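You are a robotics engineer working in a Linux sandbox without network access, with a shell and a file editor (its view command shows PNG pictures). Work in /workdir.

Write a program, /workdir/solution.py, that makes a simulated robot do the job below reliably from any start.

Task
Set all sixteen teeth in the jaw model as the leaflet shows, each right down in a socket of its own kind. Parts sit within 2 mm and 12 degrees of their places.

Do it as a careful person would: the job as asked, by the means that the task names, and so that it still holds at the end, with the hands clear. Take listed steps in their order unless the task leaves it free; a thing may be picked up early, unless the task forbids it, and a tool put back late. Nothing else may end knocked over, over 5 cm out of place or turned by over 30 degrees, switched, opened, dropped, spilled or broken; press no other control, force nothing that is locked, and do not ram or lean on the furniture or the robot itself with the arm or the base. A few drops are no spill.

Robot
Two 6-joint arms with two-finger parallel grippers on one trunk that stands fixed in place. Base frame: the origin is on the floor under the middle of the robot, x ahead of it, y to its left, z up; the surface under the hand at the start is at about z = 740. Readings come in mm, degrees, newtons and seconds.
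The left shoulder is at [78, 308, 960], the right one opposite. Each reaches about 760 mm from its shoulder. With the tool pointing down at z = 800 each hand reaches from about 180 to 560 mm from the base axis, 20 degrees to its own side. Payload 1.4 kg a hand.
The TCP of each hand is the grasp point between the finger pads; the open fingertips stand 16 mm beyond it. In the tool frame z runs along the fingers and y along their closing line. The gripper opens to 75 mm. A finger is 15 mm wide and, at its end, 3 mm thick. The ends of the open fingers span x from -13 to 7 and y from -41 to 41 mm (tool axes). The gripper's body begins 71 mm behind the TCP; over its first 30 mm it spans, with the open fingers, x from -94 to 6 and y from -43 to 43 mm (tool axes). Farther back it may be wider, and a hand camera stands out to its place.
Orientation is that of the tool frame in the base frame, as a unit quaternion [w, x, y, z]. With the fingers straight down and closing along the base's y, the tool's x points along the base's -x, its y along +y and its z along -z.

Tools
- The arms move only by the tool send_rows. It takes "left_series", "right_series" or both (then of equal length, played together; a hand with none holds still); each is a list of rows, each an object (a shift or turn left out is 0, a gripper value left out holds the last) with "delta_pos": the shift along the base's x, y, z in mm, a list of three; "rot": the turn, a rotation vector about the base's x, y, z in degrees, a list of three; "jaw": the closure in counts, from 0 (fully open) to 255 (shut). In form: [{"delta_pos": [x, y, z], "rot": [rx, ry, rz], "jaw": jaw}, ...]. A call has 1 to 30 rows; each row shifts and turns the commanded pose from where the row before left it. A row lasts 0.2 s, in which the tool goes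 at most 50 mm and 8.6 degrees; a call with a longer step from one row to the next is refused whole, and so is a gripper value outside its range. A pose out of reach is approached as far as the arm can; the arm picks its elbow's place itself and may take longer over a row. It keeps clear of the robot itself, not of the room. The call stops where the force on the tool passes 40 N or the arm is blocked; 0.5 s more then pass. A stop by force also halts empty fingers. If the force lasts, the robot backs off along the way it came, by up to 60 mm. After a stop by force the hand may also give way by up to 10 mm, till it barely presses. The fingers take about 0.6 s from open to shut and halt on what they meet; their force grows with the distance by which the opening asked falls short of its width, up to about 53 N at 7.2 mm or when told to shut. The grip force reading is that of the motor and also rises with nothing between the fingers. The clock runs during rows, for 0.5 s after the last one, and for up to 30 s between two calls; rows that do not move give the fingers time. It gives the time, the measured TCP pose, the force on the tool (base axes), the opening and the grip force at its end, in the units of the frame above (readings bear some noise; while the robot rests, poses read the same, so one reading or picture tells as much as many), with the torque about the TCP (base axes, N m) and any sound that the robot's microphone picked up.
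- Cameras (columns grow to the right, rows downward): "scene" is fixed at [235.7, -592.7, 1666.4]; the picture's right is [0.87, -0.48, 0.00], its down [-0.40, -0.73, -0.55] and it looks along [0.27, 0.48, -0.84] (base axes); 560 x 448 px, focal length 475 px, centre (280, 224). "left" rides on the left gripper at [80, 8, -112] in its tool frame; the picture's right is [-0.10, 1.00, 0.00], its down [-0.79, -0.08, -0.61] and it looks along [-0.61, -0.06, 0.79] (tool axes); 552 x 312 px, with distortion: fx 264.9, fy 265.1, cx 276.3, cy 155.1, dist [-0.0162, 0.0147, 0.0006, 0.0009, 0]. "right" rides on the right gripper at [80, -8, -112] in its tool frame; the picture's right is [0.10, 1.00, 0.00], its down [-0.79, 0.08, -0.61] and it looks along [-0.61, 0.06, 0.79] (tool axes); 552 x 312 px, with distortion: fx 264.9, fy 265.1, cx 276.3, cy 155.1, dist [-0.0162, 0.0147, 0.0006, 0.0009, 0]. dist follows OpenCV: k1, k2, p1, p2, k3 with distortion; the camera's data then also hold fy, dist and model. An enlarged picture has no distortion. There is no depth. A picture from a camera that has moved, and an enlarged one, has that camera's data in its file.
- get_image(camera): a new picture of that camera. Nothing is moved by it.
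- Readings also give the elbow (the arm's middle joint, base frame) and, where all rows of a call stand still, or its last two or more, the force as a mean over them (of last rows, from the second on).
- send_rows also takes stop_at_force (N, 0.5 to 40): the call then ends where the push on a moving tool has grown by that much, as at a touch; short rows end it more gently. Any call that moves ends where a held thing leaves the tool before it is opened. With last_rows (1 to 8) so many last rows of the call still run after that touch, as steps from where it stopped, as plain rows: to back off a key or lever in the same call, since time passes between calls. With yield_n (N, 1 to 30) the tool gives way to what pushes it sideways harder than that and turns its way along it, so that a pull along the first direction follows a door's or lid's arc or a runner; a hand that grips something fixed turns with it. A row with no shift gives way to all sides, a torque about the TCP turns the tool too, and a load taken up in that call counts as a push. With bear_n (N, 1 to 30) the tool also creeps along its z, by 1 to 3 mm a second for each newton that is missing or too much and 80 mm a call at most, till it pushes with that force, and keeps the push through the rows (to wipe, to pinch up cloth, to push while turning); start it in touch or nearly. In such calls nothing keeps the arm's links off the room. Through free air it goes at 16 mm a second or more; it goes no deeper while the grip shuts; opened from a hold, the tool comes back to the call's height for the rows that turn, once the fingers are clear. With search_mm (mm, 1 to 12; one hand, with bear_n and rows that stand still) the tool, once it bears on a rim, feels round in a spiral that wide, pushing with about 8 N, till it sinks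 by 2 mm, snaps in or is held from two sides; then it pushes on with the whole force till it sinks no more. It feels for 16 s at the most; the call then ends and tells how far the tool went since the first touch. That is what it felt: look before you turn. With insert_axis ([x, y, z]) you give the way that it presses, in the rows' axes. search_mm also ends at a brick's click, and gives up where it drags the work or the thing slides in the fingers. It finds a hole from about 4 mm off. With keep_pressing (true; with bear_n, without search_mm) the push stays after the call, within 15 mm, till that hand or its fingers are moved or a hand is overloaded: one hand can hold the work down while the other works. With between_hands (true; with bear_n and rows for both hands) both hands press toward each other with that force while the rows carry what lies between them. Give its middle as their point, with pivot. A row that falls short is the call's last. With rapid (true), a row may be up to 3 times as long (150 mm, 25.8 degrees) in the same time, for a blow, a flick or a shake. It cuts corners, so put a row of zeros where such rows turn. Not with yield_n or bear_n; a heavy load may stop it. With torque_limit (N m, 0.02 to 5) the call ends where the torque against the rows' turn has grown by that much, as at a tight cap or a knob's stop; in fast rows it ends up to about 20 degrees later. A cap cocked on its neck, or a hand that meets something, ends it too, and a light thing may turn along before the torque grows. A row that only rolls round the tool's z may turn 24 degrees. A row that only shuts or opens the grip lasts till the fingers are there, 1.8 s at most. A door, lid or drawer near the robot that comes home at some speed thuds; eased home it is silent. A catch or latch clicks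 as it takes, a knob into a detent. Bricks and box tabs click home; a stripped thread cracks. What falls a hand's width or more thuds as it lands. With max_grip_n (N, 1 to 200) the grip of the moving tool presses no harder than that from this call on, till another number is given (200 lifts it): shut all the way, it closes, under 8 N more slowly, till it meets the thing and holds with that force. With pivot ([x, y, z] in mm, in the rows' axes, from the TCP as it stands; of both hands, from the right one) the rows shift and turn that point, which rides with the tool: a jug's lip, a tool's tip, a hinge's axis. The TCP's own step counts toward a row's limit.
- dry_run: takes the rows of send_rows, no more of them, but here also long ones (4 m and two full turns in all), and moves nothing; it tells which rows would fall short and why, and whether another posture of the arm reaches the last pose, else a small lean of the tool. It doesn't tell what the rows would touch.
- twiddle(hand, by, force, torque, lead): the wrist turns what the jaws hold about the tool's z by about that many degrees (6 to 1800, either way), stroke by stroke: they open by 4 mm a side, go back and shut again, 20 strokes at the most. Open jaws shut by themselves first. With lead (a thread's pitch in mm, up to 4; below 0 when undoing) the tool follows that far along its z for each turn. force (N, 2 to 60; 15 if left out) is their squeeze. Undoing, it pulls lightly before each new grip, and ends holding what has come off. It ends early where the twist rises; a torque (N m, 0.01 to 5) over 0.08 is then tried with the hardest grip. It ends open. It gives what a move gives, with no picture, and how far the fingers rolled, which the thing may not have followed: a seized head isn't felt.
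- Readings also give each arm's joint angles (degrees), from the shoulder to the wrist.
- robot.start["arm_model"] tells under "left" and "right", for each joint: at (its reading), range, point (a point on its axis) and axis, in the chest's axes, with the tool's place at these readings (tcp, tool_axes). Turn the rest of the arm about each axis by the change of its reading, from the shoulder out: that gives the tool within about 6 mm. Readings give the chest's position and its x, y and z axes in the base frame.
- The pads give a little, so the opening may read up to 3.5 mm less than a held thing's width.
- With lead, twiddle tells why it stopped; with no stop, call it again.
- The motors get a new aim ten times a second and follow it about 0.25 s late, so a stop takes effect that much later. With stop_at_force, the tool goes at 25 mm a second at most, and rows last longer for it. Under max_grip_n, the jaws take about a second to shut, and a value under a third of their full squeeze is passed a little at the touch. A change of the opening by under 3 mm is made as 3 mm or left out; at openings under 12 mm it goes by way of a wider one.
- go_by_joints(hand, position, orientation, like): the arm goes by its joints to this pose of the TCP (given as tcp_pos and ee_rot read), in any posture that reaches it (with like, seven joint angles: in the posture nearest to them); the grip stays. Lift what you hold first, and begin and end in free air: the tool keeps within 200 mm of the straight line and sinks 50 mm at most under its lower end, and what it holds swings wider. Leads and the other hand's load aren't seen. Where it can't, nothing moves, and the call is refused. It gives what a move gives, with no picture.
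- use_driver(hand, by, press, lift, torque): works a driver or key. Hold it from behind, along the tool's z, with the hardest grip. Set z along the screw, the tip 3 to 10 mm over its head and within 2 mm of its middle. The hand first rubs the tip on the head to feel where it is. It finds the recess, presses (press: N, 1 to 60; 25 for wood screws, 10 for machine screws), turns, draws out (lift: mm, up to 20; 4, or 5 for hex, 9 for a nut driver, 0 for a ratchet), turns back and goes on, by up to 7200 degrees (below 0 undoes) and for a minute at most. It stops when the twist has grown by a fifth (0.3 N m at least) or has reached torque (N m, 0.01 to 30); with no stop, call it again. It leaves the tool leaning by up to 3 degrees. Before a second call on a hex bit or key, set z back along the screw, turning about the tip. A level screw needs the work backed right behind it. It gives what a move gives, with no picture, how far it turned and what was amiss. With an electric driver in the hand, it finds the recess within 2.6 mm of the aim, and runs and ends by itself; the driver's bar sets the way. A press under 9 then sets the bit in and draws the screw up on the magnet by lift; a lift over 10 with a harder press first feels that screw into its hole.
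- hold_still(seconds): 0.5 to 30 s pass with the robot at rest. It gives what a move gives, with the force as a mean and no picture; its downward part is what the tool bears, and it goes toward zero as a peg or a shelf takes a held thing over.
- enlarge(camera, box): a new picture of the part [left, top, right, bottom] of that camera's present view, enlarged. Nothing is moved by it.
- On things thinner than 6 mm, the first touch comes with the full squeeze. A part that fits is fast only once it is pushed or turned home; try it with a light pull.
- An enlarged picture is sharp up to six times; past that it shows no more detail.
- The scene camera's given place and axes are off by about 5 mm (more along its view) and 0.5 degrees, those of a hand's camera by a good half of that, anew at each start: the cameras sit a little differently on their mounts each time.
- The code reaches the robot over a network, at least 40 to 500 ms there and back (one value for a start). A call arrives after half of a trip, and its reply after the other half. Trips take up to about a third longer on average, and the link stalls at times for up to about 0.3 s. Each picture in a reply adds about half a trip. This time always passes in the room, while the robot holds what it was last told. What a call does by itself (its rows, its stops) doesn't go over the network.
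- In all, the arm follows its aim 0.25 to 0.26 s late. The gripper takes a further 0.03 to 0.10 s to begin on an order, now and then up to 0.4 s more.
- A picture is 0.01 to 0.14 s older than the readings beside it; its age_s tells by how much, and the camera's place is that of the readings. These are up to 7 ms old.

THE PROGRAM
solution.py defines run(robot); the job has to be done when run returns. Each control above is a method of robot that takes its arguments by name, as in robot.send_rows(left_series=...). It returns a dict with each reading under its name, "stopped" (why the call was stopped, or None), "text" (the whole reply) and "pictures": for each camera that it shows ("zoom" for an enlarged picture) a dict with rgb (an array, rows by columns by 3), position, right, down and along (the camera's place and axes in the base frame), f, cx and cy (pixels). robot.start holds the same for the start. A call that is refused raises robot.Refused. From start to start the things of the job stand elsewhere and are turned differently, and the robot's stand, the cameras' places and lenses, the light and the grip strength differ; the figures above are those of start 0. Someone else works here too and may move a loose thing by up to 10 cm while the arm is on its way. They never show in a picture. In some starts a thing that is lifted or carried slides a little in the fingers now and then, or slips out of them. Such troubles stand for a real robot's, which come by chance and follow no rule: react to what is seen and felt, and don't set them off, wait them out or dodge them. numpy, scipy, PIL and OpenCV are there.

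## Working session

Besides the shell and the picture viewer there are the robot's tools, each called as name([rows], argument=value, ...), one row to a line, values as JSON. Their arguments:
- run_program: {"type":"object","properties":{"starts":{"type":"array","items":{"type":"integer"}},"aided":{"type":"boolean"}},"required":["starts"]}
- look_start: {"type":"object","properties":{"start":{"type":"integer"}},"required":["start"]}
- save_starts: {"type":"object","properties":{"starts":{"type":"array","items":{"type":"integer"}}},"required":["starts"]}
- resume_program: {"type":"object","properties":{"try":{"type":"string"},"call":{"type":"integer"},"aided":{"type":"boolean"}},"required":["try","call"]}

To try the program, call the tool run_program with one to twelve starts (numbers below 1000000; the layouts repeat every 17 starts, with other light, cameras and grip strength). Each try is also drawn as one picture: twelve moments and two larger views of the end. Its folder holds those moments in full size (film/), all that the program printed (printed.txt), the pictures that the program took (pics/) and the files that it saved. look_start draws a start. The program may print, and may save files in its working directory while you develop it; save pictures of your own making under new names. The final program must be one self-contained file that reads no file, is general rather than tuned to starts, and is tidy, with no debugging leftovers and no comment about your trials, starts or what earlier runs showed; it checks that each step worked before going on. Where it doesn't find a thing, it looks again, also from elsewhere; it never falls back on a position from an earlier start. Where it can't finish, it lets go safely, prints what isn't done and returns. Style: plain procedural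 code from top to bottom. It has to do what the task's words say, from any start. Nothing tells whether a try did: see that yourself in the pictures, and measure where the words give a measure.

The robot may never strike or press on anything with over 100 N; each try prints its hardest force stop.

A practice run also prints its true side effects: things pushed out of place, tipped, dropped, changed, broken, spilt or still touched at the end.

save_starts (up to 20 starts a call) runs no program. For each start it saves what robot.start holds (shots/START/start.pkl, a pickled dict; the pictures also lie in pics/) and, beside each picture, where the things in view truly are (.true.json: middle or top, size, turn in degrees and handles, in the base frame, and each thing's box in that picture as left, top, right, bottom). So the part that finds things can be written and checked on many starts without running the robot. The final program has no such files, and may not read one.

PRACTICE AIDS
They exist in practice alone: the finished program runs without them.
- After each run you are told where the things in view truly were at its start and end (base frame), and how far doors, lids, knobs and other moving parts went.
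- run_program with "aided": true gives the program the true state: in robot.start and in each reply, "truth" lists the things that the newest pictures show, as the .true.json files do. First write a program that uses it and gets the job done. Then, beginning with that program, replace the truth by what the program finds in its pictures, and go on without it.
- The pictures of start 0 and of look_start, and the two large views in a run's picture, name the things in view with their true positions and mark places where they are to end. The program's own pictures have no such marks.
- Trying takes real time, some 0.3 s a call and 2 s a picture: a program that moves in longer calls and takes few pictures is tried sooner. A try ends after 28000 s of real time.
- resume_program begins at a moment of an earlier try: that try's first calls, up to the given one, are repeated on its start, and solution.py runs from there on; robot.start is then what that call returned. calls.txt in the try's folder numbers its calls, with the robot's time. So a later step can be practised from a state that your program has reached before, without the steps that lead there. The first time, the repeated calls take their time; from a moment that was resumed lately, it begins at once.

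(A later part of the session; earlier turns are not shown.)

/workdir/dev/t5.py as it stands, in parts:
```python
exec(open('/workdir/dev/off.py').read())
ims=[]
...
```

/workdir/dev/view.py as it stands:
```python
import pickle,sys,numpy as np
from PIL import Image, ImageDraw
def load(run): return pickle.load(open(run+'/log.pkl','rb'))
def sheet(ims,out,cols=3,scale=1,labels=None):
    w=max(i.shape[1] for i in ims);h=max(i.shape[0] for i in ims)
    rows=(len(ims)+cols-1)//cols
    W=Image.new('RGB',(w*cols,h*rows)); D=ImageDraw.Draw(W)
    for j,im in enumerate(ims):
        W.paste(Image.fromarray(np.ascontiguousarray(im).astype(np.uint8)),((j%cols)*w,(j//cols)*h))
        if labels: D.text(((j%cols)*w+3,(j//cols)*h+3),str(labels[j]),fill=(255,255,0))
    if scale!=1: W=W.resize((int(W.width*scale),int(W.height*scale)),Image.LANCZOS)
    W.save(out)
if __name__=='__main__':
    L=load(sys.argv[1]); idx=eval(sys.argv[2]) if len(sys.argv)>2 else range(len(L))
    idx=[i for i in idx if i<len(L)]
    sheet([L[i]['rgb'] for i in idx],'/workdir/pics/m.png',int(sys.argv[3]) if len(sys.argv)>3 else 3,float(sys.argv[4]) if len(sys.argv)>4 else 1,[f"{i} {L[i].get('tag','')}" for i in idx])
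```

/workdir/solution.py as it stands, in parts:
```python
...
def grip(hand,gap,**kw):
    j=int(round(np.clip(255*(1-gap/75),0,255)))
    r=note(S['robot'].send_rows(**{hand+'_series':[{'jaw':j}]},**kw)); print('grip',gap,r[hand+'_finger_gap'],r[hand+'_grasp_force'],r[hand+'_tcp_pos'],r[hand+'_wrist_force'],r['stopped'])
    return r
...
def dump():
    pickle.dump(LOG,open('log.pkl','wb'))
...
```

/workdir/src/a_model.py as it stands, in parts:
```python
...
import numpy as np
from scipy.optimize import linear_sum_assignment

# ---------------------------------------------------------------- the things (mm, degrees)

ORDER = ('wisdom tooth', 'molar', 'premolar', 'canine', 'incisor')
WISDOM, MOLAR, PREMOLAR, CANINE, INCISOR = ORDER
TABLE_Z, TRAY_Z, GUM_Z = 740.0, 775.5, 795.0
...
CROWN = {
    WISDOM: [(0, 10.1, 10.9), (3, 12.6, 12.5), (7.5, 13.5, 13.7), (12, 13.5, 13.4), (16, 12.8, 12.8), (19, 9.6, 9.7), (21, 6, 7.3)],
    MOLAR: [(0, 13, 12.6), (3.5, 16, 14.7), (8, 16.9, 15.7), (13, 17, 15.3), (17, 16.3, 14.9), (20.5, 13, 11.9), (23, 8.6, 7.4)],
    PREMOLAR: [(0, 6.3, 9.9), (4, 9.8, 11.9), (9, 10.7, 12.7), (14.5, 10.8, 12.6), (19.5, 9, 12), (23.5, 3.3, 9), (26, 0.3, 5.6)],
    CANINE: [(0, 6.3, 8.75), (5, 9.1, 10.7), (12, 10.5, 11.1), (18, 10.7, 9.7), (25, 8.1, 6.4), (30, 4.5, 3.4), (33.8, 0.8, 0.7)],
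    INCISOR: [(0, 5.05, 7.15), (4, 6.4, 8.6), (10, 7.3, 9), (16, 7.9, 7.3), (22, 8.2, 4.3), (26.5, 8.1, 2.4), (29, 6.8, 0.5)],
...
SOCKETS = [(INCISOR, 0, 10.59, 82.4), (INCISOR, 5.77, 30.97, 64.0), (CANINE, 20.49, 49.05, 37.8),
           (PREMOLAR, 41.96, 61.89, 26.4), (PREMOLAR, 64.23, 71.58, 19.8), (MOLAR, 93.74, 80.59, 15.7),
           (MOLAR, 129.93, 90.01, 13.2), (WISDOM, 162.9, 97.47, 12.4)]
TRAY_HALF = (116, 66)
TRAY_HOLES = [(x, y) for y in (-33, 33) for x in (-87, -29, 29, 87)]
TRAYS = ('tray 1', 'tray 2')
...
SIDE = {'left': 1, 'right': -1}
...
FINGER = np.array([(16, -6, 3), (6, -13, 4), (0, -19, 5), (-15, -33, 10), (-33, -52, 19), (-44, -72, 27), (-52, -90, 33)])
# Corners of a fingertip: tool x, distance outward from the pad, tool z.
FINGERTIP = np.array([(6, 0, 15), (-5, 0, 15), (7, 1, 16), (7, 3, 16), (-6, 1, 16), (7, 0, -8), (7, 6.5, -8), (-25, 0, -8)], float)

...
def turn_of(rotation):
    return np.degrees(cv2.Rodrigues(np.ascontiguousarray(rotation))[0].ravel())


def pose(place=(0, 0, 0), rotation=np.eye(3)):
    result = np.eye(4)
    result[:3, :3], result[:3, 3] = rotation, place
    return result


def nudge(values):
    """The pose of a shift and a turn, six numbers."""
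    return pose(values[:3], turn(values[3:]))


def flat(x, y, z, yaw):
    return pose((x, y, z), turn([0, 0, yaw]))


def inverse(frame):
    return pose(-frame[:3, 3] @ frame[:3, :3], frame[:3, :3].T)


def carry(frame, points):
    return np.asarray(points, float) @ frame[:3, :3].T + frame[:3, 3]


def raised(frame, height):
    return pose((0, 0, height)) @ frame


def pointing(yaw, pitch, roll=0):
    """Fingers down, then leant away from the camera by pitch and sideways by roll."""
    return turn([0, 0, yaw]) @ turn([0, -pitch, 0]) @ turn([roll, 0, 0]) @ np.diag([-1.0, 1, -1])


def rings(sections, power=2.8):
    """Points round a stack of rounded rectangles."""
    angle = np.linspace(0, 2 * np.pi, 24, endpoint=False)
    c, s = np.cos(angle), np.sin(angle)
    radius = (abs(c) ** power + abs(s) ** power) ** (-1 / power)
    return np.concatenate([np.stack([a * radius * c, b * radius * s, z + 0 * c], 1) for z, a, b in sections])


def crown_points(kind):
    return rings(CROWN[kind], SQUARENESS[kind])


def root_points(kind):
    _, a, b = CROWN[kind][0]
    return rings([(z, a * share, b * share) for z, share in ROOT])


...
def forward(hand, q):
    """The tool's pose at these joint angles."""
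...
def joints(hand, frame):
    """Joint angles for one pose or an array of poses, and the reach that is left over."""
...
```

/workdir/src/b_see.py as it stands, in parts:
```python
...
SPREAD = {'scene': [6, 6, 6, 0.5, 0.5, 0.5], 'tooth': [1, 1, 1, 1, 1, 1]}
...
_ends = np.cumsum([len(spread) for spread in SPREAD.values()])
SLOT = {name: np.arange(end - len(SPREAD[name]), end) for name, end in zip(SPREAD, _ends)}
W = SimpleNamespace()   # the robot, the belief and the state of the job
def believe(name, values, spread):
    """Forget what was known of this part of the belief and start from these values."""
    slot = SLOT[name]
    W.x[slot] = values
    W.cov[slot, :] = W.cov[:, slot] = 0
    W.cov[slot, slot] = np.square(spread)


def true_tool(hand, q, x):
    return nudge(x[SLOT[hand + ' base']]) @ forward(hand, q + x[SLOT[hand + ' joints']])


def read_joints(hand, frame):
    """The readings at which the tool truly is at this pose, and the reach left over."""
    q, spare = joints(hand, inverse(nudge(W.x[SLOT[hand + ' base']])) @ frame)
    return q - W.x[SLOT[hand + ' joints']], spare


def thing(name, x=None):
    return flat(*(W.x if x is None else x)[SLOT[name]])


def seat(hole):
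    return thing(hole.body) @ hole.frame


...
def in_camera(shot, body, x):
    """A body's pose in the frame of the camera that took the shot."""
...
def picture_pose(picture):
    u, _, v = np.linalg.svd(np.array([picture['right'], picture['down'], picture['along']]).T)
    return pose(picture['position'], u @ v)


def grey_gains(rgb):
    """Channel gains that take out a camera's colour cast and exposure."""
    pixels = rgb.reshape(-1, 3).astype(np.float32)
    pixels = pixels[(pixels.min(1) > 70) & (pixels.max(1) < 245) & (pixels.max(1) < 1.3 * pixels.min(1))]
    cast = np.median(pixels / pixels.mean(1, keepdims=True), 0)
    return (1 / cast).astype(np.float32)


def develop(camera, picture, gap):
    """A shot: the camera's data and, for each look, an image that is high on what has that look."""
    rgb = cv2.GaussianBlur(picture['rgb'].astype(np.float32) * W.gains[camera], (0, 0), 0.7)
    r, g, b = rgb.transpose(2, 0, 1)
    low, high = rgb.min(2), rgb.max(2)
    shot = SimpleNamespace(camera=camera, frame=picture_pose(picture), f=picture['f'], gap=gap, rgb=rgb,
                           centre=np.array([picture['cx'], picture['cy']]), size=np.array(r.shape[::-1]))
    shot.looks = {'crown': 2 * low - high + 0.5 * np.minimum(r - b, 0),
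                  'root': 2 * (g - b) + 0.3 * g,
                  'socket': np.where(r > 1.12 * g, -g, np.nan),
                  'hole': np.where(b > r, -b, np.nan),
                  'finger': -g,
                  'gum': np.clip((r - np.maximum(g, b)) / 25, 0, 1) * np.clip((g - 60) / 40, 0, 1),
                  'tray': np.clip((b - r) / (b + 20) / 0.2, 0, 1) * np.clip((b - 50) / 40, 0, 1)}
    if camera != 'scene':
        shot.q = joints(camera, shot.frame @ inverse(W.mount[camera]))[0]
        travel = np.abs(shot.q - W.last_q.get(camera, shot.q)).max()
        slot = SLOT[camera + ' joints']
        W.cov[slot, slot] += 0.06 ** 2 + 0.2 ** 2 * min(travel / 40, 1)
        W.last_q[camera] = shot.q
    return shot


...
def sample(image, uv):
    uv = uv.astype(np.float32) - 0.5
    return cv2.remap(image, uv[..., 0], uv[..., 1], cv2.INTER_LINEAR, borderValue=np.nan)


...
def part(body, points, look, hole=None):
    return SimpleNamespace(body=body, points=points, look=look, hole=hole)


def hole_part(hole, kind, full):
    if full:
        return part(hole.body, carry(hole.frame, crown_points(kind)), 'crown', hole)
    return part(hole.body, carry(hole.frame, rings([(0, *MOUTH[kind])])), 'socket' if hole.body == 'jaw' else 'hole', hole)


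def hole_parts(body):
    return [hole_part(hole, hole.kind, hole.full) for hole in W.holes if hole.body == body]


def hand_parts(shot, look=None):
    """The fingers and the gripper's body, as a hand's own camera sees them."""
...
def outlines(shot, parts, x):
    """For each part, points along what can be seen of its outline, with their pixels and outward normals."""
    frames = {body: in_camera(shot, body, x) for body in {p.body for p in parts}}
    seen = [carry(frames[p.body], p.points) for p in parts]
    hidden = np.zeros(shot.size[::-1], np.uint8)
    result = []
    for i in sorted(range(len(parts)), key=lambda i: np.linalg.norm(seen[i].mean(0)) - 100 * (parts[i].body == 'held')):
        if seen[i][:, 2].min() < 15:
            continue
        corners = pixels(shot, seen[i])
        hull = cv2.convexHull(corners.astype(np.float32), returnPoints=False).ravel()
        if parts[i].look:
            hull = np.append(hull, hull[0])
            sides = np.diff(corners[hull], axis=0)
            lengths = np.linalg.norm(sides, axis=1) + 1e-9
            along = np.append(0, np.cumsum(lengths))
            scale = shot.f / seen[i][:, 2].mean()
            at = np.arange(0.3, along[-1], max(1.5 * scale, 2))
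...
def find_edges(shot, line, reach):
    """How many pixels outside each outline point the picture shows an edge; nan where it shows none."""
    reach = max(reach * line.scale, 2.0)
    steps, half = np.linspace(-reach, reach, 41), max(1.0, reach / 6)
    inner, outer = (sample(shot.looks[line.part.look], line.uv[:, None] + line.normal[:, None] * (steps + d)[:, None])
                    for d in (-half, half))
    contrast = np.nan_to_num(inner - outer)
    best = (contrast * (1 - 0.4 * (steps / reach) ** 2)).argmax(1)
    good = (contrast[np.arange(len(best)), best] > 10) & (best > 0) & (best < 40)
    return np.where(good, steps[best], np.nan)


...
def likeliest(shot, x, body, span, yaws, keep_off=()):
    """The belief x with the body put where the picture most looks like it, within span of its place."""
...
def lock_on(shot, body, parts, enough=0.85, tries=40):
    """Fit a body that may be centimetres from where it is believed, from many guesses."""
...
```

View /workdir/pics/m.png

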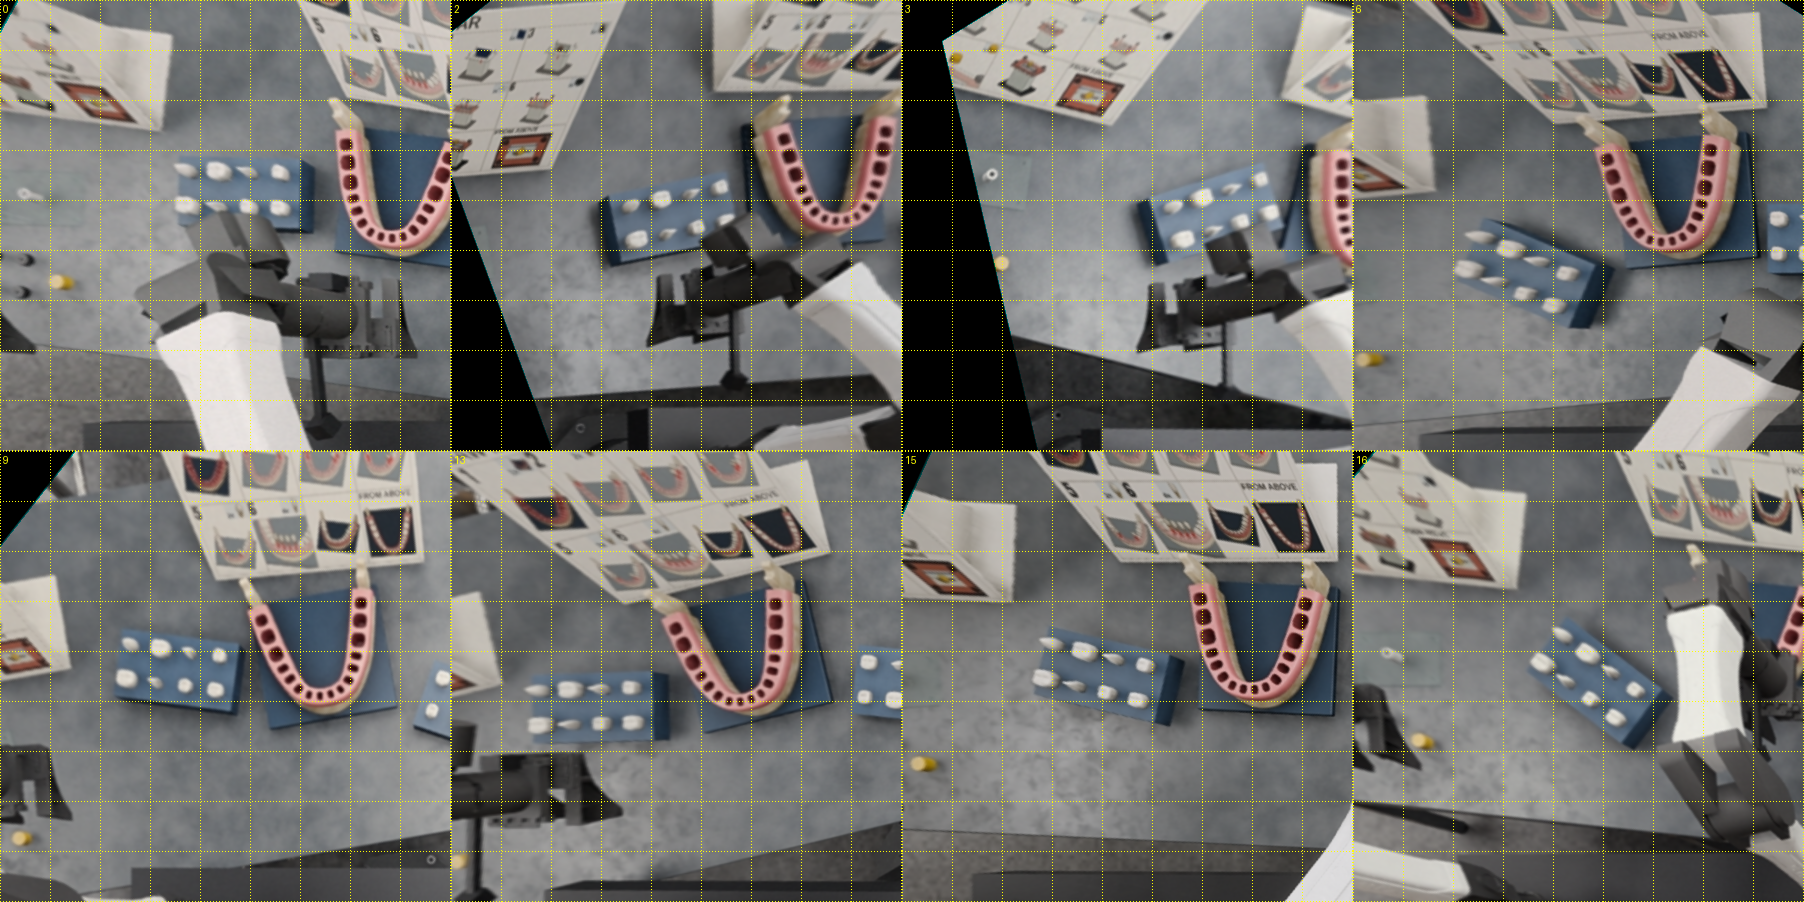

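```bash
cd /workdir; python3 - <<'E'
s=open('src/a_model.py').read()
s=s.replace("FINGERTIP = np.array([(6, 0, 15), (-5, 0, 15), (7, 1, 16), (7, 3, 16), (-6, 1, 16), (7, 0, -8), (7, 6.5, -8), (-25, 0, -8)], float)",
"FINGERTIP = np.array([(5.9, 0, 15.1), (-4.6, 0, 15.7), (6.6, 1, 15.6), (6.5, 2.9, 15.8), (-6, 1, 16), (7, 0, -8), (6.8, 6.5, -8), (-24.7, 0, -8.2)])")
s=s.replace("from scipy.optimize import linear_sum_assignment\n","from scipy.optimize import linear_sum_assignment\nfrom scipy.spatial.transform import Rotation\n")
open('src/a_model.py','w').write(s)
s=open('src/b_see.py').read()
s=s.replace("""                  'finger': -g,
""","""                  'finger': -g,
                  'any': rgb,
""")
s=s.replace("""    contrast = np.nan_to_num(inner - outer)
""","""    contrast = np.nan_to_num(inner - outer)
    if contrast.ndim == 3:
        contrast = np.abs(contrast).max(2)
""")
s=s.replace("borderValue=np.nan","borderValue=(np.nan,) * 3")
s=s.replace('''def hole_parts(body):
    return [hole_part(hole, hole.kind, hole.full) for hole in W.holes if hole.body == body]
''','''def rim_part(tray):
    return part(tray, np.array([(x * TRAY_HALF[0], y * TRAY_HALF[1], 0.0) for x in (1, -1) for y in (1, -1)]), 'any')


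def body_parts(body, but=None):
    parts = [hole_part(hole, hole.kind, hole.full) for hole in W.holes if hole.body == body and hole is not but]
    return parts if body == 'jaw' else parts + [rim_part(body)]


def tooth_parts(body, kind):
    return [part(body, crown_points(kind), 'crown'), part(body, root_points(kind), 'root')]
''')
s=s.replace("""    for i in sorted(range(len(parts)), key=lambda i: np.linalg.norm(seen[i].mean(0)) - 100 * (parts[i].body == 'held')):
        if seen[i][:, 2].min() < 15:
            continue
""","""    depth = [np.linalg.norm(points.mean(0)) + 1000 * ((p.look == 'any') - (p.body == 'held')) for p, points in zip(parts, seen)]
    for i in np.argsort(depth):
        if seen[i][:, 2].min() < 15:
            continue
""")
open('src/b_see.py','w').write(s)
E
cat > src/c_plan.py <<'E'

# ---------------------------------------------------------------- room to move

def hand_points(hand, gap):
    """Points on the underside of fingers, gripper and camera, each with the clearance it needs."""
    points = []
    for z in np.linspace(16, -52, 18):
        back, thick = (np.interp(-z, -FINGER[:, 0], FINGER[:, k]) for k in (1, 2))
        points += [(x, side * (gap / 2 + y), z, 1.5) for x in np.linspace(back, 7, 4) for y in (0, thick / 2, thick) for side in (1, -1)]
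    for y in np.linspace(-1, 1, 9):
        points += [(x, y * (gap / 2 + 33), -55, 4) for x in np.linspace(-94, 8, 8)]
        points += [(x, y * half, z, 4) for x in (-94, 8) for half, z in ((gap / 2 + 33, -68), (45, -88))]
    camera = np.array([83, 8 * SIDE[hand], -112])
    for way in itertools.product((-1, 0, 1), repeat=3):
        if any(way):
            points.append((*(camera + 16 * np.array(way) / np.linalg.norm(way)), 5))
    points += [(x, x * camera[1] / 83, -110, 4) for x in (10, 30, 50)]
    return np.array(points)


def height_map(but=None):
    """The height of whatever stands on the table, in cells of 1 mm from x = 0, y = -900."""
    blocks = []

    def block(frame, x0, x1, y0, y1, top):
        blocks.append((top, carry(frame, [(x0, y0, 0), (x1, y0, 0), (x1, y1, 0), (x0, y1, 0)])))

    jaw = thing('jaw')
    block(jaw, -40, 220, -132, 132, TABLE_Z + 13)
    for distance, height in ((250, 60), (270, 160), (305, 280)):   # the leaflet leans back behind the jaw
        block(jaw, distance, 600, -900, 900, TABLE_Z + height)
    for side in (1, -1):
        block(jaw, 186, 236, side * 88, side * 128, GUM_Z + 36)
        block(jaw, 145, 600, side * 485, side * 900, TABLE_Z + 280)   # the bench beyond the work counts as taken
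    for tray in TRAYS:
        block(thing(tray), -TRAY_HALF[0] - 2, TRAY_HALF[0] + 2, -TRAY_HALF[1] - 2, TRAY_HALF[1] + 2, TRAY_Z)
    for hole in W.holes:
        frame = seat(hole)
        if hole.body == 'jaw':
            block(frame, -24, 24, -23, 23, GUM_Z)
        if hole.full and hole is not but:
            for (_, a0, b0), (z, a1, b1) in zip(CROWN[hole.kind], CROWN[hole.kind][1:]):
                blocks.append((frame[2, 3] + z, carry(frame, rings([(0, max(a0, a1) + 1, max(b0, b1) + 1)]))))
    heights = np.full((1100, 1800), TABLE_Z, np.float32)
    for top, corners in sorted(blocks, key=lambda item: item[0]):
        cv2.fillPoly(heights, [np.round(corners[:, 1::-1] + [900, 0]).astype(np.int32)], float(top))
    return heights


def clearance(heights, frames, points):
    """For each tool pose, the least height by which the points clear things, beyond what they need."""
    at = points[:, :3] @ frames[:, :3, :3].transpose(0, 2, 1) + frames[:, None, :3, 3]
    below = heights[np.clip(at[..., 0] + 0.5, 0, 1099).astype(int), np.clip(at[..., 1] + 900.5, 0, 1799).astype(int)]
    return (at[..., 2] - points[:, 3] - below).min(1)


def reach_cost(hand, frames, least=3):
    """Zero well within the arm's range, rising toward its limits, infinite beyond them."""
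    q, spare = read_joints(hand, frames)
    room = np.min([spare - least, 85 - abs(q[..., 3]), 78 - abs(q[..., 4] - 90), 114 - abs(q[..., 5]),
                   80 - abs(q[..., 0]), 135 - q[..., 2]], 0)
    return np.where(room > 0, 1.5 * np.exp(-np.maximum(room, 0) / 4), np.inf)


def pose_cost(hand, frames, rise, heights, gap):
    """The cost of working at each tool pose, coming down to it from rise above."""
    cost = reach_cost(hand, frames) + reach_cost(hand, raised(frames, rise), 2) / 2
    fine = np.isfinite(cost)
    if fine.any():
        points = hand_points(hand, gap)
        tips, rest = (clearance(heights, frames[fine], points[which]) for which in (points[:, 2] > -5, points[:, 2] <= -5))
        cost[fine] += np.where(np.minimum(tips, rest) > 0, np.exp(-np.maximum(rest, 0) / 4), np.inf)
    return cost


# ---------------------------------------------------------------- choosing grips

HALF_TURN = flat(0, 0, 0, 180)
PAD = np.array([0.5, 0, 11])   # the spot between the pads that takes the crown
# A grip: across the tooth (0) or along the row (1), pitch, roll.
GRIPS = np.array(list(itertools.product((0, 1), range(-15, 67, 3), (0, -5, 5, -10, 10, -15, 15))))
GRIP_HEIGHT = {WISDOM: (9, 10), MOLAR: (10, 11), PREMOLAR: (11, 12), CANINE: (11, 16), INCISOR: (9, 22)}
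GRIP_COST = 1.5 * GRIPS[:, 0] + ((GRIPS[:, 1] - 15) / 40) ** 2 + 0.3 * abs(GRIPS[:, 2])
# A way to let go: height over the seat, lean, twist.
RELEASES = sorted(((0.12 * lift + 0.4 * lean + 0.15 * abs(twist), lift, lean, twist)
                   for lift in (4, 9, 13, 17) for lean in (0, 7) for twist in (0, -8, 8)))


def width(kind, axis):
    return 2 * max(section[2 - axis] for section in CROWN[kind])


def grip_poses(kind):
    """The tool's pose in the tooth's frame for every grip."""
    frames = []
    for axis, pitch, roll in GRIPS:
        rotation = pointing(90 * axis, pitch, roll)
        corners = np.array([(x, y * (width(kind, axis) / 2 + 8), 16) for x in (-6, 7) for y in (1, -1)])
        height = max(GRIP_HEIGHT[kind][axis], 2.5 - ((corners - PAD) @ rotation[2]).min())
        frames.append(pose([0, 0, height] - rotation @ PAD, rotation))
    return np.array(frames)


def pick_costs(hand, hole, grips):
    """For every grip on the tooth in this hole: its cost and the tooth's frame to use (it has two like sides)."""
    heights, costs = height_map(hole), np.zeros((2, len(grips)))
    for k, flip in enumerate((np.eye(4), HALF_TURN)):
        for axis in (0, 1):
            own = GRIPS[:, 0] == axis
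            costs[k, own] = pose_cost(hand, seat(hole) @ flip @ grips[own], 38, heights, width(hole.kind, axis) + 10)
    return costs.min(0), np.array([np.eye(4), HALF_TURN])[costs.argmin(0)]


def place_costs(hand, hole, grips, gap, heights):
    """For every grip: the cost of the best way to let go into this hole, and the tooth's pose in the hole's frame."""
    best, frames = np.full(len(grips), np.inf), np.tile(np.eye(4), (len(grips), 1, 1))
    across = abs(grips[:, 1, 1]) > abs(grips[:, 0, 1])
    for (base, lift, lean, twist), flip, axis in itertools.product(RELEASES, (0, 180), (0, 1)):
        todo = np.nonzero((best > base) & (across != axis))[0]
        if len(todo):
            tooth = flat(0, 0, 0, flip + twist) @ nudge([0, 0, 0, lean * axis, -lean * (1 - axis), 0]) @ pose((0, 0, lift))
            cost = base + pose_cost(hand, seat(hole) @ tooth @ grips[todo], 33 - lift, heights, gap[todo].max() + 6)
            better = cost < best[todo]
            best[todo[better]], frames[todo[better]] = cost[better], tooth
    return best, frames


def plan(kind):
    """The next tooth of this kind to move, such that the others still find a socket each."""
    sources = [hole for hole in W.holes if hole.kind == kind and hole.full and hole.body != 'jaw']
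    sockets = [hole for hole in W.holes if hole.kind == kind and not hole.full and hole.body == 'jaw']
    grips, heights = grip_poses(kind), height_map()
    gap = np.array([width(kind, axis) for axis in GRIPS[:, 0]])
    table, moves = np.full((len(sources), len(sockets)), 999.0), {}
    for hand in SIDE:
        picks = [pick_costs(hand, hole, grips) for hole in sources]
        some = np.nonzero(np.isfinite([cost for cost, _ in picks]).any(0))[0]
        for j, socket in enumerate(sockets):
            placing = place_costs(hand, socket, grips[some], gap[some], heights)[0]
            for i, (picking, flips) in enumerate(picks):
                total = picking[some] + placing + GRIP_COST[some]
                if len(some) and total.min() < table[i, j]:
                    k = some[total.argmin()]
                    table[i, j] = total.min()
                    moves[i, j] = SimpleNamespace(hand=hand, source=sources[i], target=socket, grip=flips[k] @ grips[k],
                                                  width=gap[k], cost=total.min(), style=GRIPS[k])
    pairs = [pair for pair in zip(*linear_sum_assignment(table)) if pair in moves]
    return moves[min(pairs, key=lambda pair: table[pair])] if pairs else None

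E
cat > src/d_move.py <<'E'

# ---------------------------------------------------------------- moving

class Trouble(Exception):
    """A step has not worked."""


def note(reply):
    for hand in SIDE:
        w, *rest = reply[hand + '_ee_rot']
        W.read[hand] = pose(reply[hand + '_tcp_pos'], Rotation.from_quat([*rest, w]).as_matrix())
        W.gap[hand] = reply[hand + '_finger_gap']
    return reply


def tool(hand):
    """Where the tool truly is."""
    return true_tool(hand, joints(hand, W.read[hand])[0], W.x)


def apart(a, b):
    """How far apart two poses are, a degree counting as 0.7 mm."""
    return np.hypot(np.linalg.norm(a[:3, 3] - b[:3, 3]), 0.7 * np.linalg.norm(turn_of(a[:3, :3] @ b[:3, :3].T)))


def follow(hand, frames, pace=40, **options):
    """Command these poses one after the other. False if the arm was stopped."""
    rows = []
    for frame in frames:
        shift, spin = frame[:3, 3] - W.command[hand][:3, 3], turn_of(frame[:3, :3] @ W.command[hand][:3, :3].T)
        count = int(max(np.linalg.norm(shift) / pace, np.linalg.norm(spin) / 7)) + 1
        rows += [{'delta_pos': (shift / count).tolist(), 'rot': (spin / count).tolist()}] * count
        W.command[hand] = frame
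    for first in range(0, len(rows), 30):
        reply = note(W.robot.send_rows(**{hand + '_series': rows[first:first + 30]}, **options))
        if reply['stopped']:
            W.command[hand] = W.read[hand]
            return False
    return True


def steer(hand, goal, pace=12, **options):
    """Move the tool straight by what parts it from the goal."""
    target, now, command = forward(hand, read_joints(hand, goal)[0]), W.read[hand], W.command[hand]
    frame = pose(command[:3, 3] + target[:3, 3] - now[:3, 3], target[:3, :3] @ now[:3, :3].T @ command[:3, :3])
    return follow(hand, [frame], pace, **options)


def settle(hand, goal, within=0.8, tries=4):
    """Steer to the goal until the soft joints have truly got there."""
    for _ in range(tries):
        if apart(tool(hand), goal) < within:
            break
        if not steer(hand, goal):
            raise Trouble('the hand met something')


def within_reach(hand, goal):
    """The goal, drawn back toward the shoulder as far as the arm needs."""
    for _ in range(5):
        missing = 3 - read_joints(hand, goal)[1]
        way = np.array([60, SIDE[hand] * 300]) - goal[:2, 3]
        goal = pose((*(max(missing, 0) * way / np.linalg.norm(way)), 0)) @ goal
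    return goal


def route(hand, start, end):
    """A way through joint space from start to end, lifted at the shoulder as far as needed to clear everything."""
    heights, points = height_map(), hand_points(hand, max(W.gap[hand], 40))
    if W.held and W.held.hand == hand:
        points = np.vstack([points, np.pad(carry(held_pose(), root_points(W.held.kind)), ((0, 0), (0, 1)))])
    heights = cv2.dilate(heights, np.ones((13, 13)))
    options = []
    for lift in (0, 4, 8, 12, 17, 23, 30):
        corners = [start, end]
        corners[1:1] = [q + [0, -lift, 0, np.clip(84 - q[3], 0, lift), 0, 0] for q in corners]
        legs = [np.linspace(a, b, int(np.max(abs(b - a) / [3, 3, 3, 5, 5, 5])) + 2)[1:] for a, b in zip(corners, corners[1:])]
        room = clearance(heights, np.array([true_tool(hand, q, W.x) for q in np.linspace(corners[1], corners[2], 40)]), points).min()
        options.append((room, np.vstack(legs if lift else legs[1:2])))
        if room > 15:
            break
    return max(options, key=lambda option: option[0])[1]


def travel(hand, goal=None, q=None):
    """Swing through free air to a pose of the tool, or to these joint readings."""
    if hand != W.active:
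        other, W.active = W.active, hand
        if other:
            park(other)
    end = read_joints(hand, within_reach(hand, goal))[0] if q is None else q
    way = route(hand, joints(hand, W.command[hand])[0], end)
    if not follow(hand, [forward(hand, q) for q in way]):
        raise Trouble('the arm was stopped on its way')


def park(hand):
    end = joints(hand, pose((170, SIDE[hand] * 500, 1010), pointing(SIDE[hand] * 60, 0)))[0]
    follow(hand, [forward(hand, q) for q in route(hand, joints(hand, W.command[hand])[0], end)])


def set_gap(hand, gap):
    note(W.robot.send_rows(**{hand + '_series': [{'jaw': int(round(255 * (1 - min(gap, 75) / 75)))}]}))


def held_pose():
    """The held tooth in the tool's frame."""
    return W.tooth @ nudge(W.x[SLOT['tooth']])


# ---------------------------------------------------------------- looking

WIDE, CLOSE = (0, 0, 552, 312), (104, 0, 448, 195)


def take(camera, box=None):
    if box is None:
        return develop(camera, W.robot.get_image(camera=camera)['pictures'][camera], 0)
    return develop(camera, W.robot.enlarge(camera=camera, box=list(box))['pictures']['zoom'], W.gap.get(camera, 0))


def view_pose(hand, point, distance, pitch=0, swing=0):
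    """A tool pose whose camera has the point just above the fingertips in its picture."""
    radial = np.degrees(np.arctan2(point[1] - SIDE[hand] * 300, point[0] - 60))
    frames, costs = [], []
    for yaw, lean, further in itertools.product((0, -20, 20), range(-15, 60, 5), (0, -40, 40)):
        rotation = pointing(radial + swing + yaw, lean)
        camera = point - (distance + further) * rotation @ [-0.39, 0, 0.92]
        frames.append(pose(camera - rotation @ W.mount[hand][:3, 3], rotation))
        costs.append(abs(yaw) / 10 + abs(lean - pitch) / 5 + abs(further) / 20)
    frames = np.array(frames)
    costs = costs + reach_cost(hand, frames, 10) + 999 * (clearance(height_map(), frames, hand_points(hand, 75)) < 40)
    return frames[costs.argmin()] if costs.min() < 999 else None


def look_at(hand, point, distance, pitch=0, swing=0):
    goal = view_pose(hand, np.asarray(point, float), distance, pitch, swing)
    if goal is None:
        raise Trouble('no view of the place')
    travel(hand, goal)
    return take(hand, WIDE)


def scene_parts(shot, body, but=None):
    """All that a shot may show of a body, with the fingers and what they hold."""
    parts = body_parts(body, but) + hand_parts(shot)
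    if W.held and W.held.hand == shot.camera:
        parts += [part('held', p.points, None) for p in tooth_parts('held', W.held.kind)]
    return parts

E
cat > src/e_job.py <<'E'

# ---------------------------------------------------------------- finding the things

def begin(robot):
    start = robot.start
    vars(W).clear()
    W.robot, W.read, W.gap, W.last_q, W.random = robot, {}, {}, {}, np.random.default_rng(0)
    note(start)
    W.command, W.active, W.held, W.tooth = dict(W.read), None, None, np.eye(4)
    W.gains = {camera: grey_gains(picture['rgb']) for camera, picture in start['pictures'].items()}
    W.mount = {hand: inverse(W.read[hand]) @ picture_pose(start['pictures'][hand]) for hand in SIDE}
    W.x, W.cov = np.zeros(_ends[-1]), np.diag(np.square(np.concatenate(list(SPREAD.values()))))
    W.holes = [SimpleNamespace(body='jaw', kind=kind, frame=flat(x, side * y, 0, side * yaw), full=False)
               for side in (1, -1) for kind, x, y, yaw in SOCKETS]
    W.holes += [SimpleNamespace(body=tray, kind=WISDOM, frame=flat(x, y, 0, 0), full=True) for tray in TRAYS for x, y in TRAY_HOLES]
    W.x[SLOT['jaw']] = 520, 0, GUM_Z, 0
    for tray in TRAYS:
        W.x[SLOT[tray]] = 520, 0, TRAY_Z, 0


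def measure_camera(hand):
    """Find where the hand's camera sits, from the fingertips in its picture."""
    shot = take(hand, (138, 50, 414, 206))
    result = fit(shot, hand_parts(shot, 'finger'), None, (12, 9, 6, 4, 3, 2, 1.5))
    if result.share > 0.75:
        accept(result)
    return result.share > 0.75


def name_teeth(shot, tray):
    """How well each kind of crown matches each hole of a tray."""
    scores = []
    for hole in W.holes:
        if hole.body == tray:
            row = []
            for kind in ORDER:
                lines = outlines(shot, [hole_part(hole, kind, True)] + hand_parts(shot), W.x)
                offsets = np.concatenate([find_edges(shot, line, 3) / line.scale for line in lines] + [[np.nan] * 5])
                row.append(np.nan_to_num(np.exp(-offsets ** 2 / 2)).mean())
            scores.append(row)
    return np.array(scores)


def survey():
    for hand in SIDE:
        park(hand)
    shot = take('scene')
    x = likeliest(shot, W.x, 'jaw', 330, np.arange(-45, 46, 3))
    believe('jaw', x[SLOT['jaw']], SPREAD['jaw'])
    keep_off = [(carry(thing('jaw'), (90, 0, 0)), 190)]
    for tray in TRAYS:
        x = likeliest(shot, W.x, tray, 600, np.arange(-180, 0, 4), keep_off)
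        believe(tray, x[SLOT[tray]], SPREAD[tray])
        keep_off.append((x[SLOT[tray]], 130))
    scores = {}
    for hand, tray in zip(SIDE, sorted(TRAYS, key=lambda tray: -thing(tray)[1, 3])):
        middle = carry(thing('jaw'), (70, 0, 0))
        for k, (distance, pitch) in enumerate(((380, 0), (300, 35))):
            shot = look_at(hand, middle, distance, pitch)
            if k == 0:
                measure_camera(hand)
            accept(lock_on(shot, 'jaw', scene_parts(shot, 'jaw')))
        shot = look_at(hand, thing(tray)[:3, 3], 330)
        measure_camera(hand)
        accept(lock_on(shot, tray, [rim_part(tray)] + hand_parts(shot), 0.75))
        scores[tray] = name_teeth(shot, tray)
        for hole, row in zip([hole for hole in W.holes if hole.body == tray], scores[tray]):
            hole.kind = ORDER[row.argmax()]
        accept(fit(shot, scene_parts(shot, tray)))
        print(scores[tray].round(2), name_teeth(shot, tray).round(2))


# ---------------------------------------------------------------- picking and placing

def track(hand, body, box):
    shot = take(hand, box)
    result = fit(shot, scene_parts(shot, body), None, (8, 5, 3.5, 2.5, 2, 1.5))
    if result.share < 0.5:
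        raise Trouble('lost sight of the ' + body)
    accept(result)
    return shot


def see_held(shot):
    result = fit(shot, tooth_parts('held', W.held.kind) + hand_parts(shot))
    accept(result)


def pick(move):
    hand, hole = move.hand, move.source
    set_gap(hand, move.width + 10)
    travel(hand, raised(seat(hole) @ move.grip, 45))
    track(hand, hole.body, WIDE)
    settle(hand, raised(seat(hole) @ move.grip, 26), 1.5)
    track(hand, hole.body, CLOSE)
    settle(hand, raised(seat(hole) @ move.grip, 24))
    settle(hand, seat(hole) @ move.grip)
    note(W.robot.send_rows(**{hand + '_series': [{'jaw': 255}]}, max_grip_n=25))
    if abs(W.gap[hand] - move.width + 1) > 3:
        raise Trouble('the fingers did not close on the tooth')
    W.tooth = inverse(tool(hand)) @ seat(hole)
    W.tooth[1, 3] -= carry(W.tooth, (0, 0, 10))[1]
    believe('tooth', 0, [1.2, 1.2, 1.2, 4, 4, 4])
    W.held, hole.full = SimpleNamespace(hand=hand, kind=hole.kind), False
    steer(hand, within_reach(hand, raised(tool(hand), 42)), 8)
    see_held(take(hand, CLOSE))


def place(hand, hole):
    cost, release = place_costs(hand, hole, inverse(held_pose())[None], np.array([W.gap[hand]]), height_map())
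    if np.isinf(cost[0]):
        raise Trouble('the socket is out of reach')
    release = release[0]
    lift = np.linalg.norm(release[:3, 3])

    def goal(height):
        return within_reach(hand, seat(hole) @ release @ pose((0, 0, height - lift)) @ inverse(held_pose()))

    travel(hand, goal(62))
    settle(hand, goal(44), 2)
    track(hand, hole.body, WIDE)
    for _ in range(3):
        settle(hand, goal(34))
        see_held(track(hand, hole.body, CLOSE))
        if apart(tool(hand), goal(34)) < 1.5:
            break
    steer(hand, goal(20), 5)
    settle(hand, goal(lift), 1.5, 2)
    set_gap(hand, W.gap[hand] + 7)
    W.held, hole.full = None, True
    steer(hand, within_reach(hand, raised(tool(hand), 42)), 8)
    track(hand, hole.body, CLOSE)


def run(robot):
    begin(robot)
    survey()
    for kind in ORDER:
        while any(hole.kind == kind and hole.body == 'jaw' and not hole.full for hole in W.holes):
            move = plan(kind)
            pick(move)
            place(move.hand, move.target)
    park(W.active)
E
cat > dev/hooks.py <<'E'


# ======== development hooks
import pickle, copy, sys, traceback, time
np.set_printoptions(suppress=True, linewidth=170, precision=2)
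_LOG = []; _F = open('trace.txt', 'w'); _T = {'t': 0, 'n': 0}
def _say(*a): print(*a, file=_F, flush=True)
def _hname(h): return f"{h.body}#{[id(o) for o in W.holes].index(id(h))}:{h.kind[:3]}"
def _state(): return copy.deepcopy({k: v for k, v in vars(W).items() if k not in ('robot', 'random')})
_develop = develop
def develop(camera, picture, gap):
    shot = _develop(camera, picture, gap)
    shot.index = len(_LOG)
    _LOG.append(dict(picture={k: v for k, v in picture.items()}, cam=camera, rgb=picture['rgb'], gap=gap, state=_state(), tag=sys._getframe(2).f_code.co_name, fits=[]))
    return shot
_accept = accept
def accept(r):
    if _LOG:
        _LOG[-1]['fits'].append([(l.part.look, l.uv) for l in r.lines])
    d = ''
    for b in sorted({l.part.body for l in r.lines}):
        p = np.concatenate([l.points for l in r.lines if l.part.body == b]).mean(0)
        a0, a1 = in_camera(r.shot, b, W.x), in_camera(r.shot, b, r.x)
        d += f" {b} moved {carry(inverse(a0) @ a1, p) - p}"
        if b in ('held', 'tooth'): d += f" x {r.x[SLOT['tooth']]}"
    _say(f"   pic {r.shot.index} {sys._getframe(1).f_code.co_name} share {r.share:.2f}/{r.count} att {getattr(r, 'attempt', '')}{d}")
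    _accept(r)
_fit = fit
def fit(shot, *a, **k):
    r = _fit(shot, *a, **k); r.shot = shot; return r
_note = note
def note(reply):
    _T['t'] = reply['time']; _T['n'] += 1; _T['r'] = reply
    if reply.get('stopped'): _say('   STOP', reply['stopped'], reply['text'][:300].replace('\n', ' '))
    elif 'text' in reply and any(w in reply['text'] for w in ('short', 'sound', 'heard', 'thud', 'click')): _say('   TEXT', reply['text'][:300].replace('\n', ' '))
    return _note(reply)
_steer = steer
def steer(hand, goal, *a, **k):
    before = goal[:3, 3] - tool(hand)[:3, 3]
    ok = _steer(hand, goal, *a, **k); t = tool(hand)
    _say(f"      steer {before} -> {goal[:3, 3] - t[:3, 3]} rot {turn_of(goal[:3, :3] @ t[:3, :3].T)} F {_T['r'][hand + '_wrist_force']} gap {W.gap[hand]} t {_T['t']}")
    return ok
_pick = pick
def pick(move):
    _say(f"PICK call {_T['n']} t {_T['t']} {move.hand} {_hname(move.source)} -> {_hname(move.target)} {move.style} cost {move.cost:.1f} seat {seat(move.source)[:3, 3]} -> {seat(move.target)[:3, 3]}")
    return _pick(move)
_place_costs = place_costs
def place_costs(hand, hole, grips, *a):
    c, f = _place_costs(hand, hole, grips, *a)
    if len(grips) == 1: _say(f"  PLACE cost {c} at {f[0][:3, 3]} rot {turn_of(f[0][:3, :3])} gap {W.gap[hand]}")
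    return c, f
_run = run
def run(robot):
    try: (experiment if 'experiment' in globals() else _run)(robot)
    except BaseException: print(traceback.format_exc()[-900:]); _say(traceback.format_exc())
    finally:
        _say('END', _T['t'], {k: W.x[v].round(1).tolist() for k, v in SLOT.items()})
        _say('SEATS', [(h.kind[:3], seat(h)[:3, 3].round(1).tolist(), round(turn_of(seat(h)[:3, :3])[2])) for h in W.holes if h.body == 'jaw'])
        pickle.dump(_LOG, open('log.pkl', 'wb'))
E
cat > build.sh <<'E'
#!/bin/bash
cd /workdir; cat src/a_model.py src/b_see.py src/c_plan.py src/d_move.py src/e_job.py > solution.py
for f in "$@"; do cat dev/$f.py >> solution.py; done
python3 -m py_compile solution.py && wc -l solution.py
E
chmod +x build.sh; ./build.sh hooks
cat > dev/off.py <<'E'
import sys,pickle,time,copy; sys.path.insert(0,'/workdir/dev')
from view import load,sheet
for f in ('a_model','b_see','c_plan','d_move','e_job'): exec(open(f'/workdir/src/{f}.py').read())
np.set_printoptions(suppress=True,linewidth=170,precision=2)
LAYS=pickle.load(open('/workdir/dev/layouts.pkl','rb'))
FULLK={'mol':MOLAR,'inc':INCISOR,'pre':PREMOLAR,'wis':WISDOM,'can':CANINE}
LAY={'left':['mol','inc','pre','wis','can','mol','inc','pre'],'right':['pre','mol','inc','can','wis','inc','pre','mol']}
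def setup(s):
    st=pickle.load(open(f'/workdir/shots/{s}/start.pkl','rb'))
    begin(SimpleNamespace(start=st))
    for b,h in zip(TRAYS,SIDE):
        for o,k in zip([o for o in W.holes if o.body==b],LAY[h]): o.kind=FULLK[k]
        x,y,a=LAYS[s][h]; W.x[SLOT[b]]=(x,y,TRAY_Z,a)
    x,y,a=LAYS[s]['jaw']; W.x[SLOT['jaw']]=(x,y,GUM_Z,a)
    return st
def shotof(p): return develop(p['cam'],p,p['state'].get(p['cam']+'_finger_gap',0))
def restore(e):
    vars(W).update(copy.deepcopy(e['state'])); W.random=np.random.default_rng(0); c=W.cov.copy()
    sh=develop(e['cam'],e['picture'],e['gap']); W.cov=c; return sh
def overlay(shot,lines,k=2):
    im=cv2.resize(np.clip(shot.rgb,0,255).astype(np.uint8),None,fx=k,fy=k,interpolation=cv2.INTER_CUBIC)
    for l in lines:
        o=find_edges(shot,l,2.5)
        for u,e in zip(l.uv,o): cv2.circle(im,(int(u[0]*k),int(u[1]*k)),1,(0,255,0) if abs(e)<max(.7*l.scale,.7) else (255,0,0) if np.isfinite(e) else (255,255,0),-1 )
    return im
E
cat > dev/t6.py <<'E'
exec(open('/workdir/dev/off.py').read())
for s in eval(sys.argv[1]):
    setup(s); txt=''; t0=time.time()
    for b in ('jaw',)+TRAYS: W.x[SLOT[b][0]]+=float(sys.argv[2])
    for h in SIDE:
        txt+=' '+str([view_pose(h,carry(thing('jaw'),(70,0,0)),d,p) is not None for d,p in ((380,0),(300,35))]+[view_pose(h,thing(TRAYS[h=='right'])[:3,3],330) is not None]).replace('True','').replace(', ','')
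    for kind in ORDER:
        while any(h.kind==kind and h.body=='jaw' and not h.full for h in W.holes):
            m=plan(kind)
            if m is None: txt+=f' {kind[:3]}:NONE'; break
            m.source.full=False; m.target.full=True
            if m.cost>3.3: txt+=f" {kind[:3]}:{m.hand[0]}{m.style.tolist()}c{m.cost:.1f}".replace(', ',',')
    print(s,txt,round(time.time()-t0),flush=True)
E
python3 dev/t6.py "range(17)" 0; python3 - <<'E'
exec(open('/workdir/dev/off.py').read())
print(joints('left', pose((170,500,1010), pointing(60, 0))))
E
```

```text
939 solution.py
0  [] [] wis:l[0,45,0]c5.5 mol:l[0,33,-15]c5.7 pre:l[0,51,10]c5.1 can:l[1,27,0]c3.7 inc:l[1,27,0]c3.7 4
1  [] [] 4
2  [] [] wis:r[0,54,10]c4.9 4
3  [] [] 4
4  [] [] 4
5  [] [] wis:r[0,48,5]c3.8 4
6  [] [] wis:r[0,48,5]c5.3 4
7  [] [] 4
8  [] [] 4
9  [] [] wis:r[0,51,10]c5.2 4
10  [] [] wis:l[0,51,-10]c5.1 mol:l[0,54,5]c3.9 4
11  [] [] 4
12  [] [] 5
13  [] [] wis:l[1,48,0]c3.6 4
14  [] [] wis:l[0,51,-10]c5.2 4
15  [] [] wis:r[0,45,-5]c5.2 4
16  [] [] 4
(array([-61.  ,   0.31,  97.47,  82.22,  90.  ,  -1.  ]), np.float64(131.6193385488246))
```

run_program(starts=[1])

```text
start 1: the program ran to its end; ended at 110 s after 73 calls; force stops 0; side effects: jaw r8 is still touched; picture: runs/009_start1/film.png
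truly, at the start (base frame, mm): incisor tooth middle [447.0, -360.0, 776.0], turned -84.0 degrees; incisor tooth middle [459.0, 334.0, 776.0], turned -121.0 degrees; incisor tooth middle [485.0, 250.0, 776.0], turned -121.0 degrees; incisor tooth middle [507.0, -296.0, 776.0], turned -84.0 degrees; canine tooth middle [545.0, 349.0, 778.0], turned -121.0 degrees; canine tooth middle [452.0, -418.0, 778.0], turned -84.0 degrees; premolar tooth middle [428.0, 284.0, 774.0], turned -121.0 degrees; premolar tooth middle [435.0, -245.0, 774.0], turned -84.0 degrees; premolar tooth middle [512.0, -354.0, 774.0], turned -84.0 degrees; premolar tooth middle [455.0, 200.0, 774.0], turned -121.0 degrees; molar tooth middle [489.0, 383.0, 773.0], turned -121.0 degrees; molar tooth middle [518.0, -411.0, 773.0], turned -84.0 degrees; molar tooth middle [441.0, -302.0, 773.0], turned -84.0 degrees; molar tooth middle [515.0, 299.0, 773.0], turned -121.0 degrees; wisdom tooth middle [501.0, -238.0, 772.0], turned -84.0 degrees; wisdom tooth middle [398.0, 235.0, 772.0], turned -121.0 degrees
truly, at the end (base frame, mm): incisor tooth middle [447.0, -360.0, 776.0], turned -84.0 degrees; incisor tooth middle [459.0, 334.0, 776.0], turned -121.0 degrees; incisor tooth middle [485.0, 250.0, 776.0], turned -121.0 degrees; incisor tooth middle [507.0, -296.0, 776.0], turned -84.0 degrees; canine tooth middle [545.0, 349.0, 778.0], turned -121.0 degrees; canine tooth middle [452.0, -418.0, 778.0], turned -84.0 degrees; premolar tooth middle [428.0, 284.0, 774.0], turned -121.0 degrees; premolar tooth middle [435.0, -245.0, 774.0], turned -84.0 degrees; premolar tooth middle [512.0, -354.0, 774.0], turned -84.0 degrees; premolar tooth middle [455.0, 200.0, 774.0], turned -121.0 degrees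; molar tooth middle [489.0, 383.0, 773.0], turned -121.0 degrees; molar tooth middle [518.0, -411.0, 773.0], turned -84.0 degrees; molar tooth middle [441.0, -302.0, 773.0], turned -84.0 degrees; molar tooth middle [515.0, 299.0, 773.0], turned -121.0 degrees; wisdom tooth middle [657.0, 76.0, 827.0], turned -172.0 degrees; jaw model middle [590.0, -16.0, 785.0], turned -94.0 degrees
[[0.03 0.69 0.27 0.28 0.17]
 [0.06 0.   0.15 0.42 0.62]
 [0.39 0.06 0.73 0.34 0.21]
 [0.76 0.14 0.22 0.18 0.13]
 [0.24 0.16 0.49 0.56 0.18]
 [0.03 0.7  0.21 0.19 0.14]
 [0.06 0.   0.15 0.35 0.65]
 [0.36 0.11 0.74 0.43 0.14]] [[0.06 0.69 0.28 0.28 0.16]
 [0.06 0.   0.16 0.42 0.62]
 [0.38 0.05 0.74 0.34 0.21]
 [0.78 0.13 0.22 0.19 0.13]
 [0.24 0.15 0.49 0.59 0.18]
 [0.02 0.71 0.23 0.17 0.16]
 [0.06 0.   0.15 0.34 0.67]
 [0.36 0.1  0.74 0.44 0.13]]
[[0.45 0.09 0.62 0.28 0.15]
 [0.05 0.68 0.16 0.17 0.09]
 [0.02 0.   0.13 0.27 0.67]
 [0.24 0.01 0.5  0.7  0.19]
 [0.7  0.24 0.2  0.21 0.21]
 [0.11 0.   0.25 0.5  0.62]
 [0.36 0.11 0.7  0.44 0.1 ]
 [0.15 0.7  0.26 0.23 0.22]] [[0.45 0.09 0.63 0.28 0.17]
 [0.03 0.68 0.16 0.17 0.09]
 [0.03 0.   0.12 0.26 0.7 ]
 [0.23 0.   0.49 0.73 0.18]
 [0.7  0.25 0.2  0.21 0.21]
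 [0.11 0.   0.25 0.51 0.61]
 [0.36 0.11 0.72 0.44 0.1 ]
 [0.16 0.73 0.24 0.25 0.22]]
Traceback (most recent call last):
  File "solution.py", line 934, in run
    try: (experiment if 'experiment' in globals() else _run)(robot)
         ~~~~~~~~~~~~~~~~~~~~~~~~~~~~~~~~~~~~~~~~~~~~~~~~~~~^^^^^^^
  File "solution.py", line 879, in run
    place(move.hand, move.target)
    ~~~~~^^^^^^^^^^^^^^^^^^^^^^^^
  File "solution.py", line 858, in place
    track(hand, hole.body, WIDE)
    ~~~~~^^^^^^^^^^^^^^^^^^^^^^^
  File "solution.py", line 816, in track
    raise Trouble('lost sight of the ' + body)
<run_path>.Trouble: lost sight of the jaw
```

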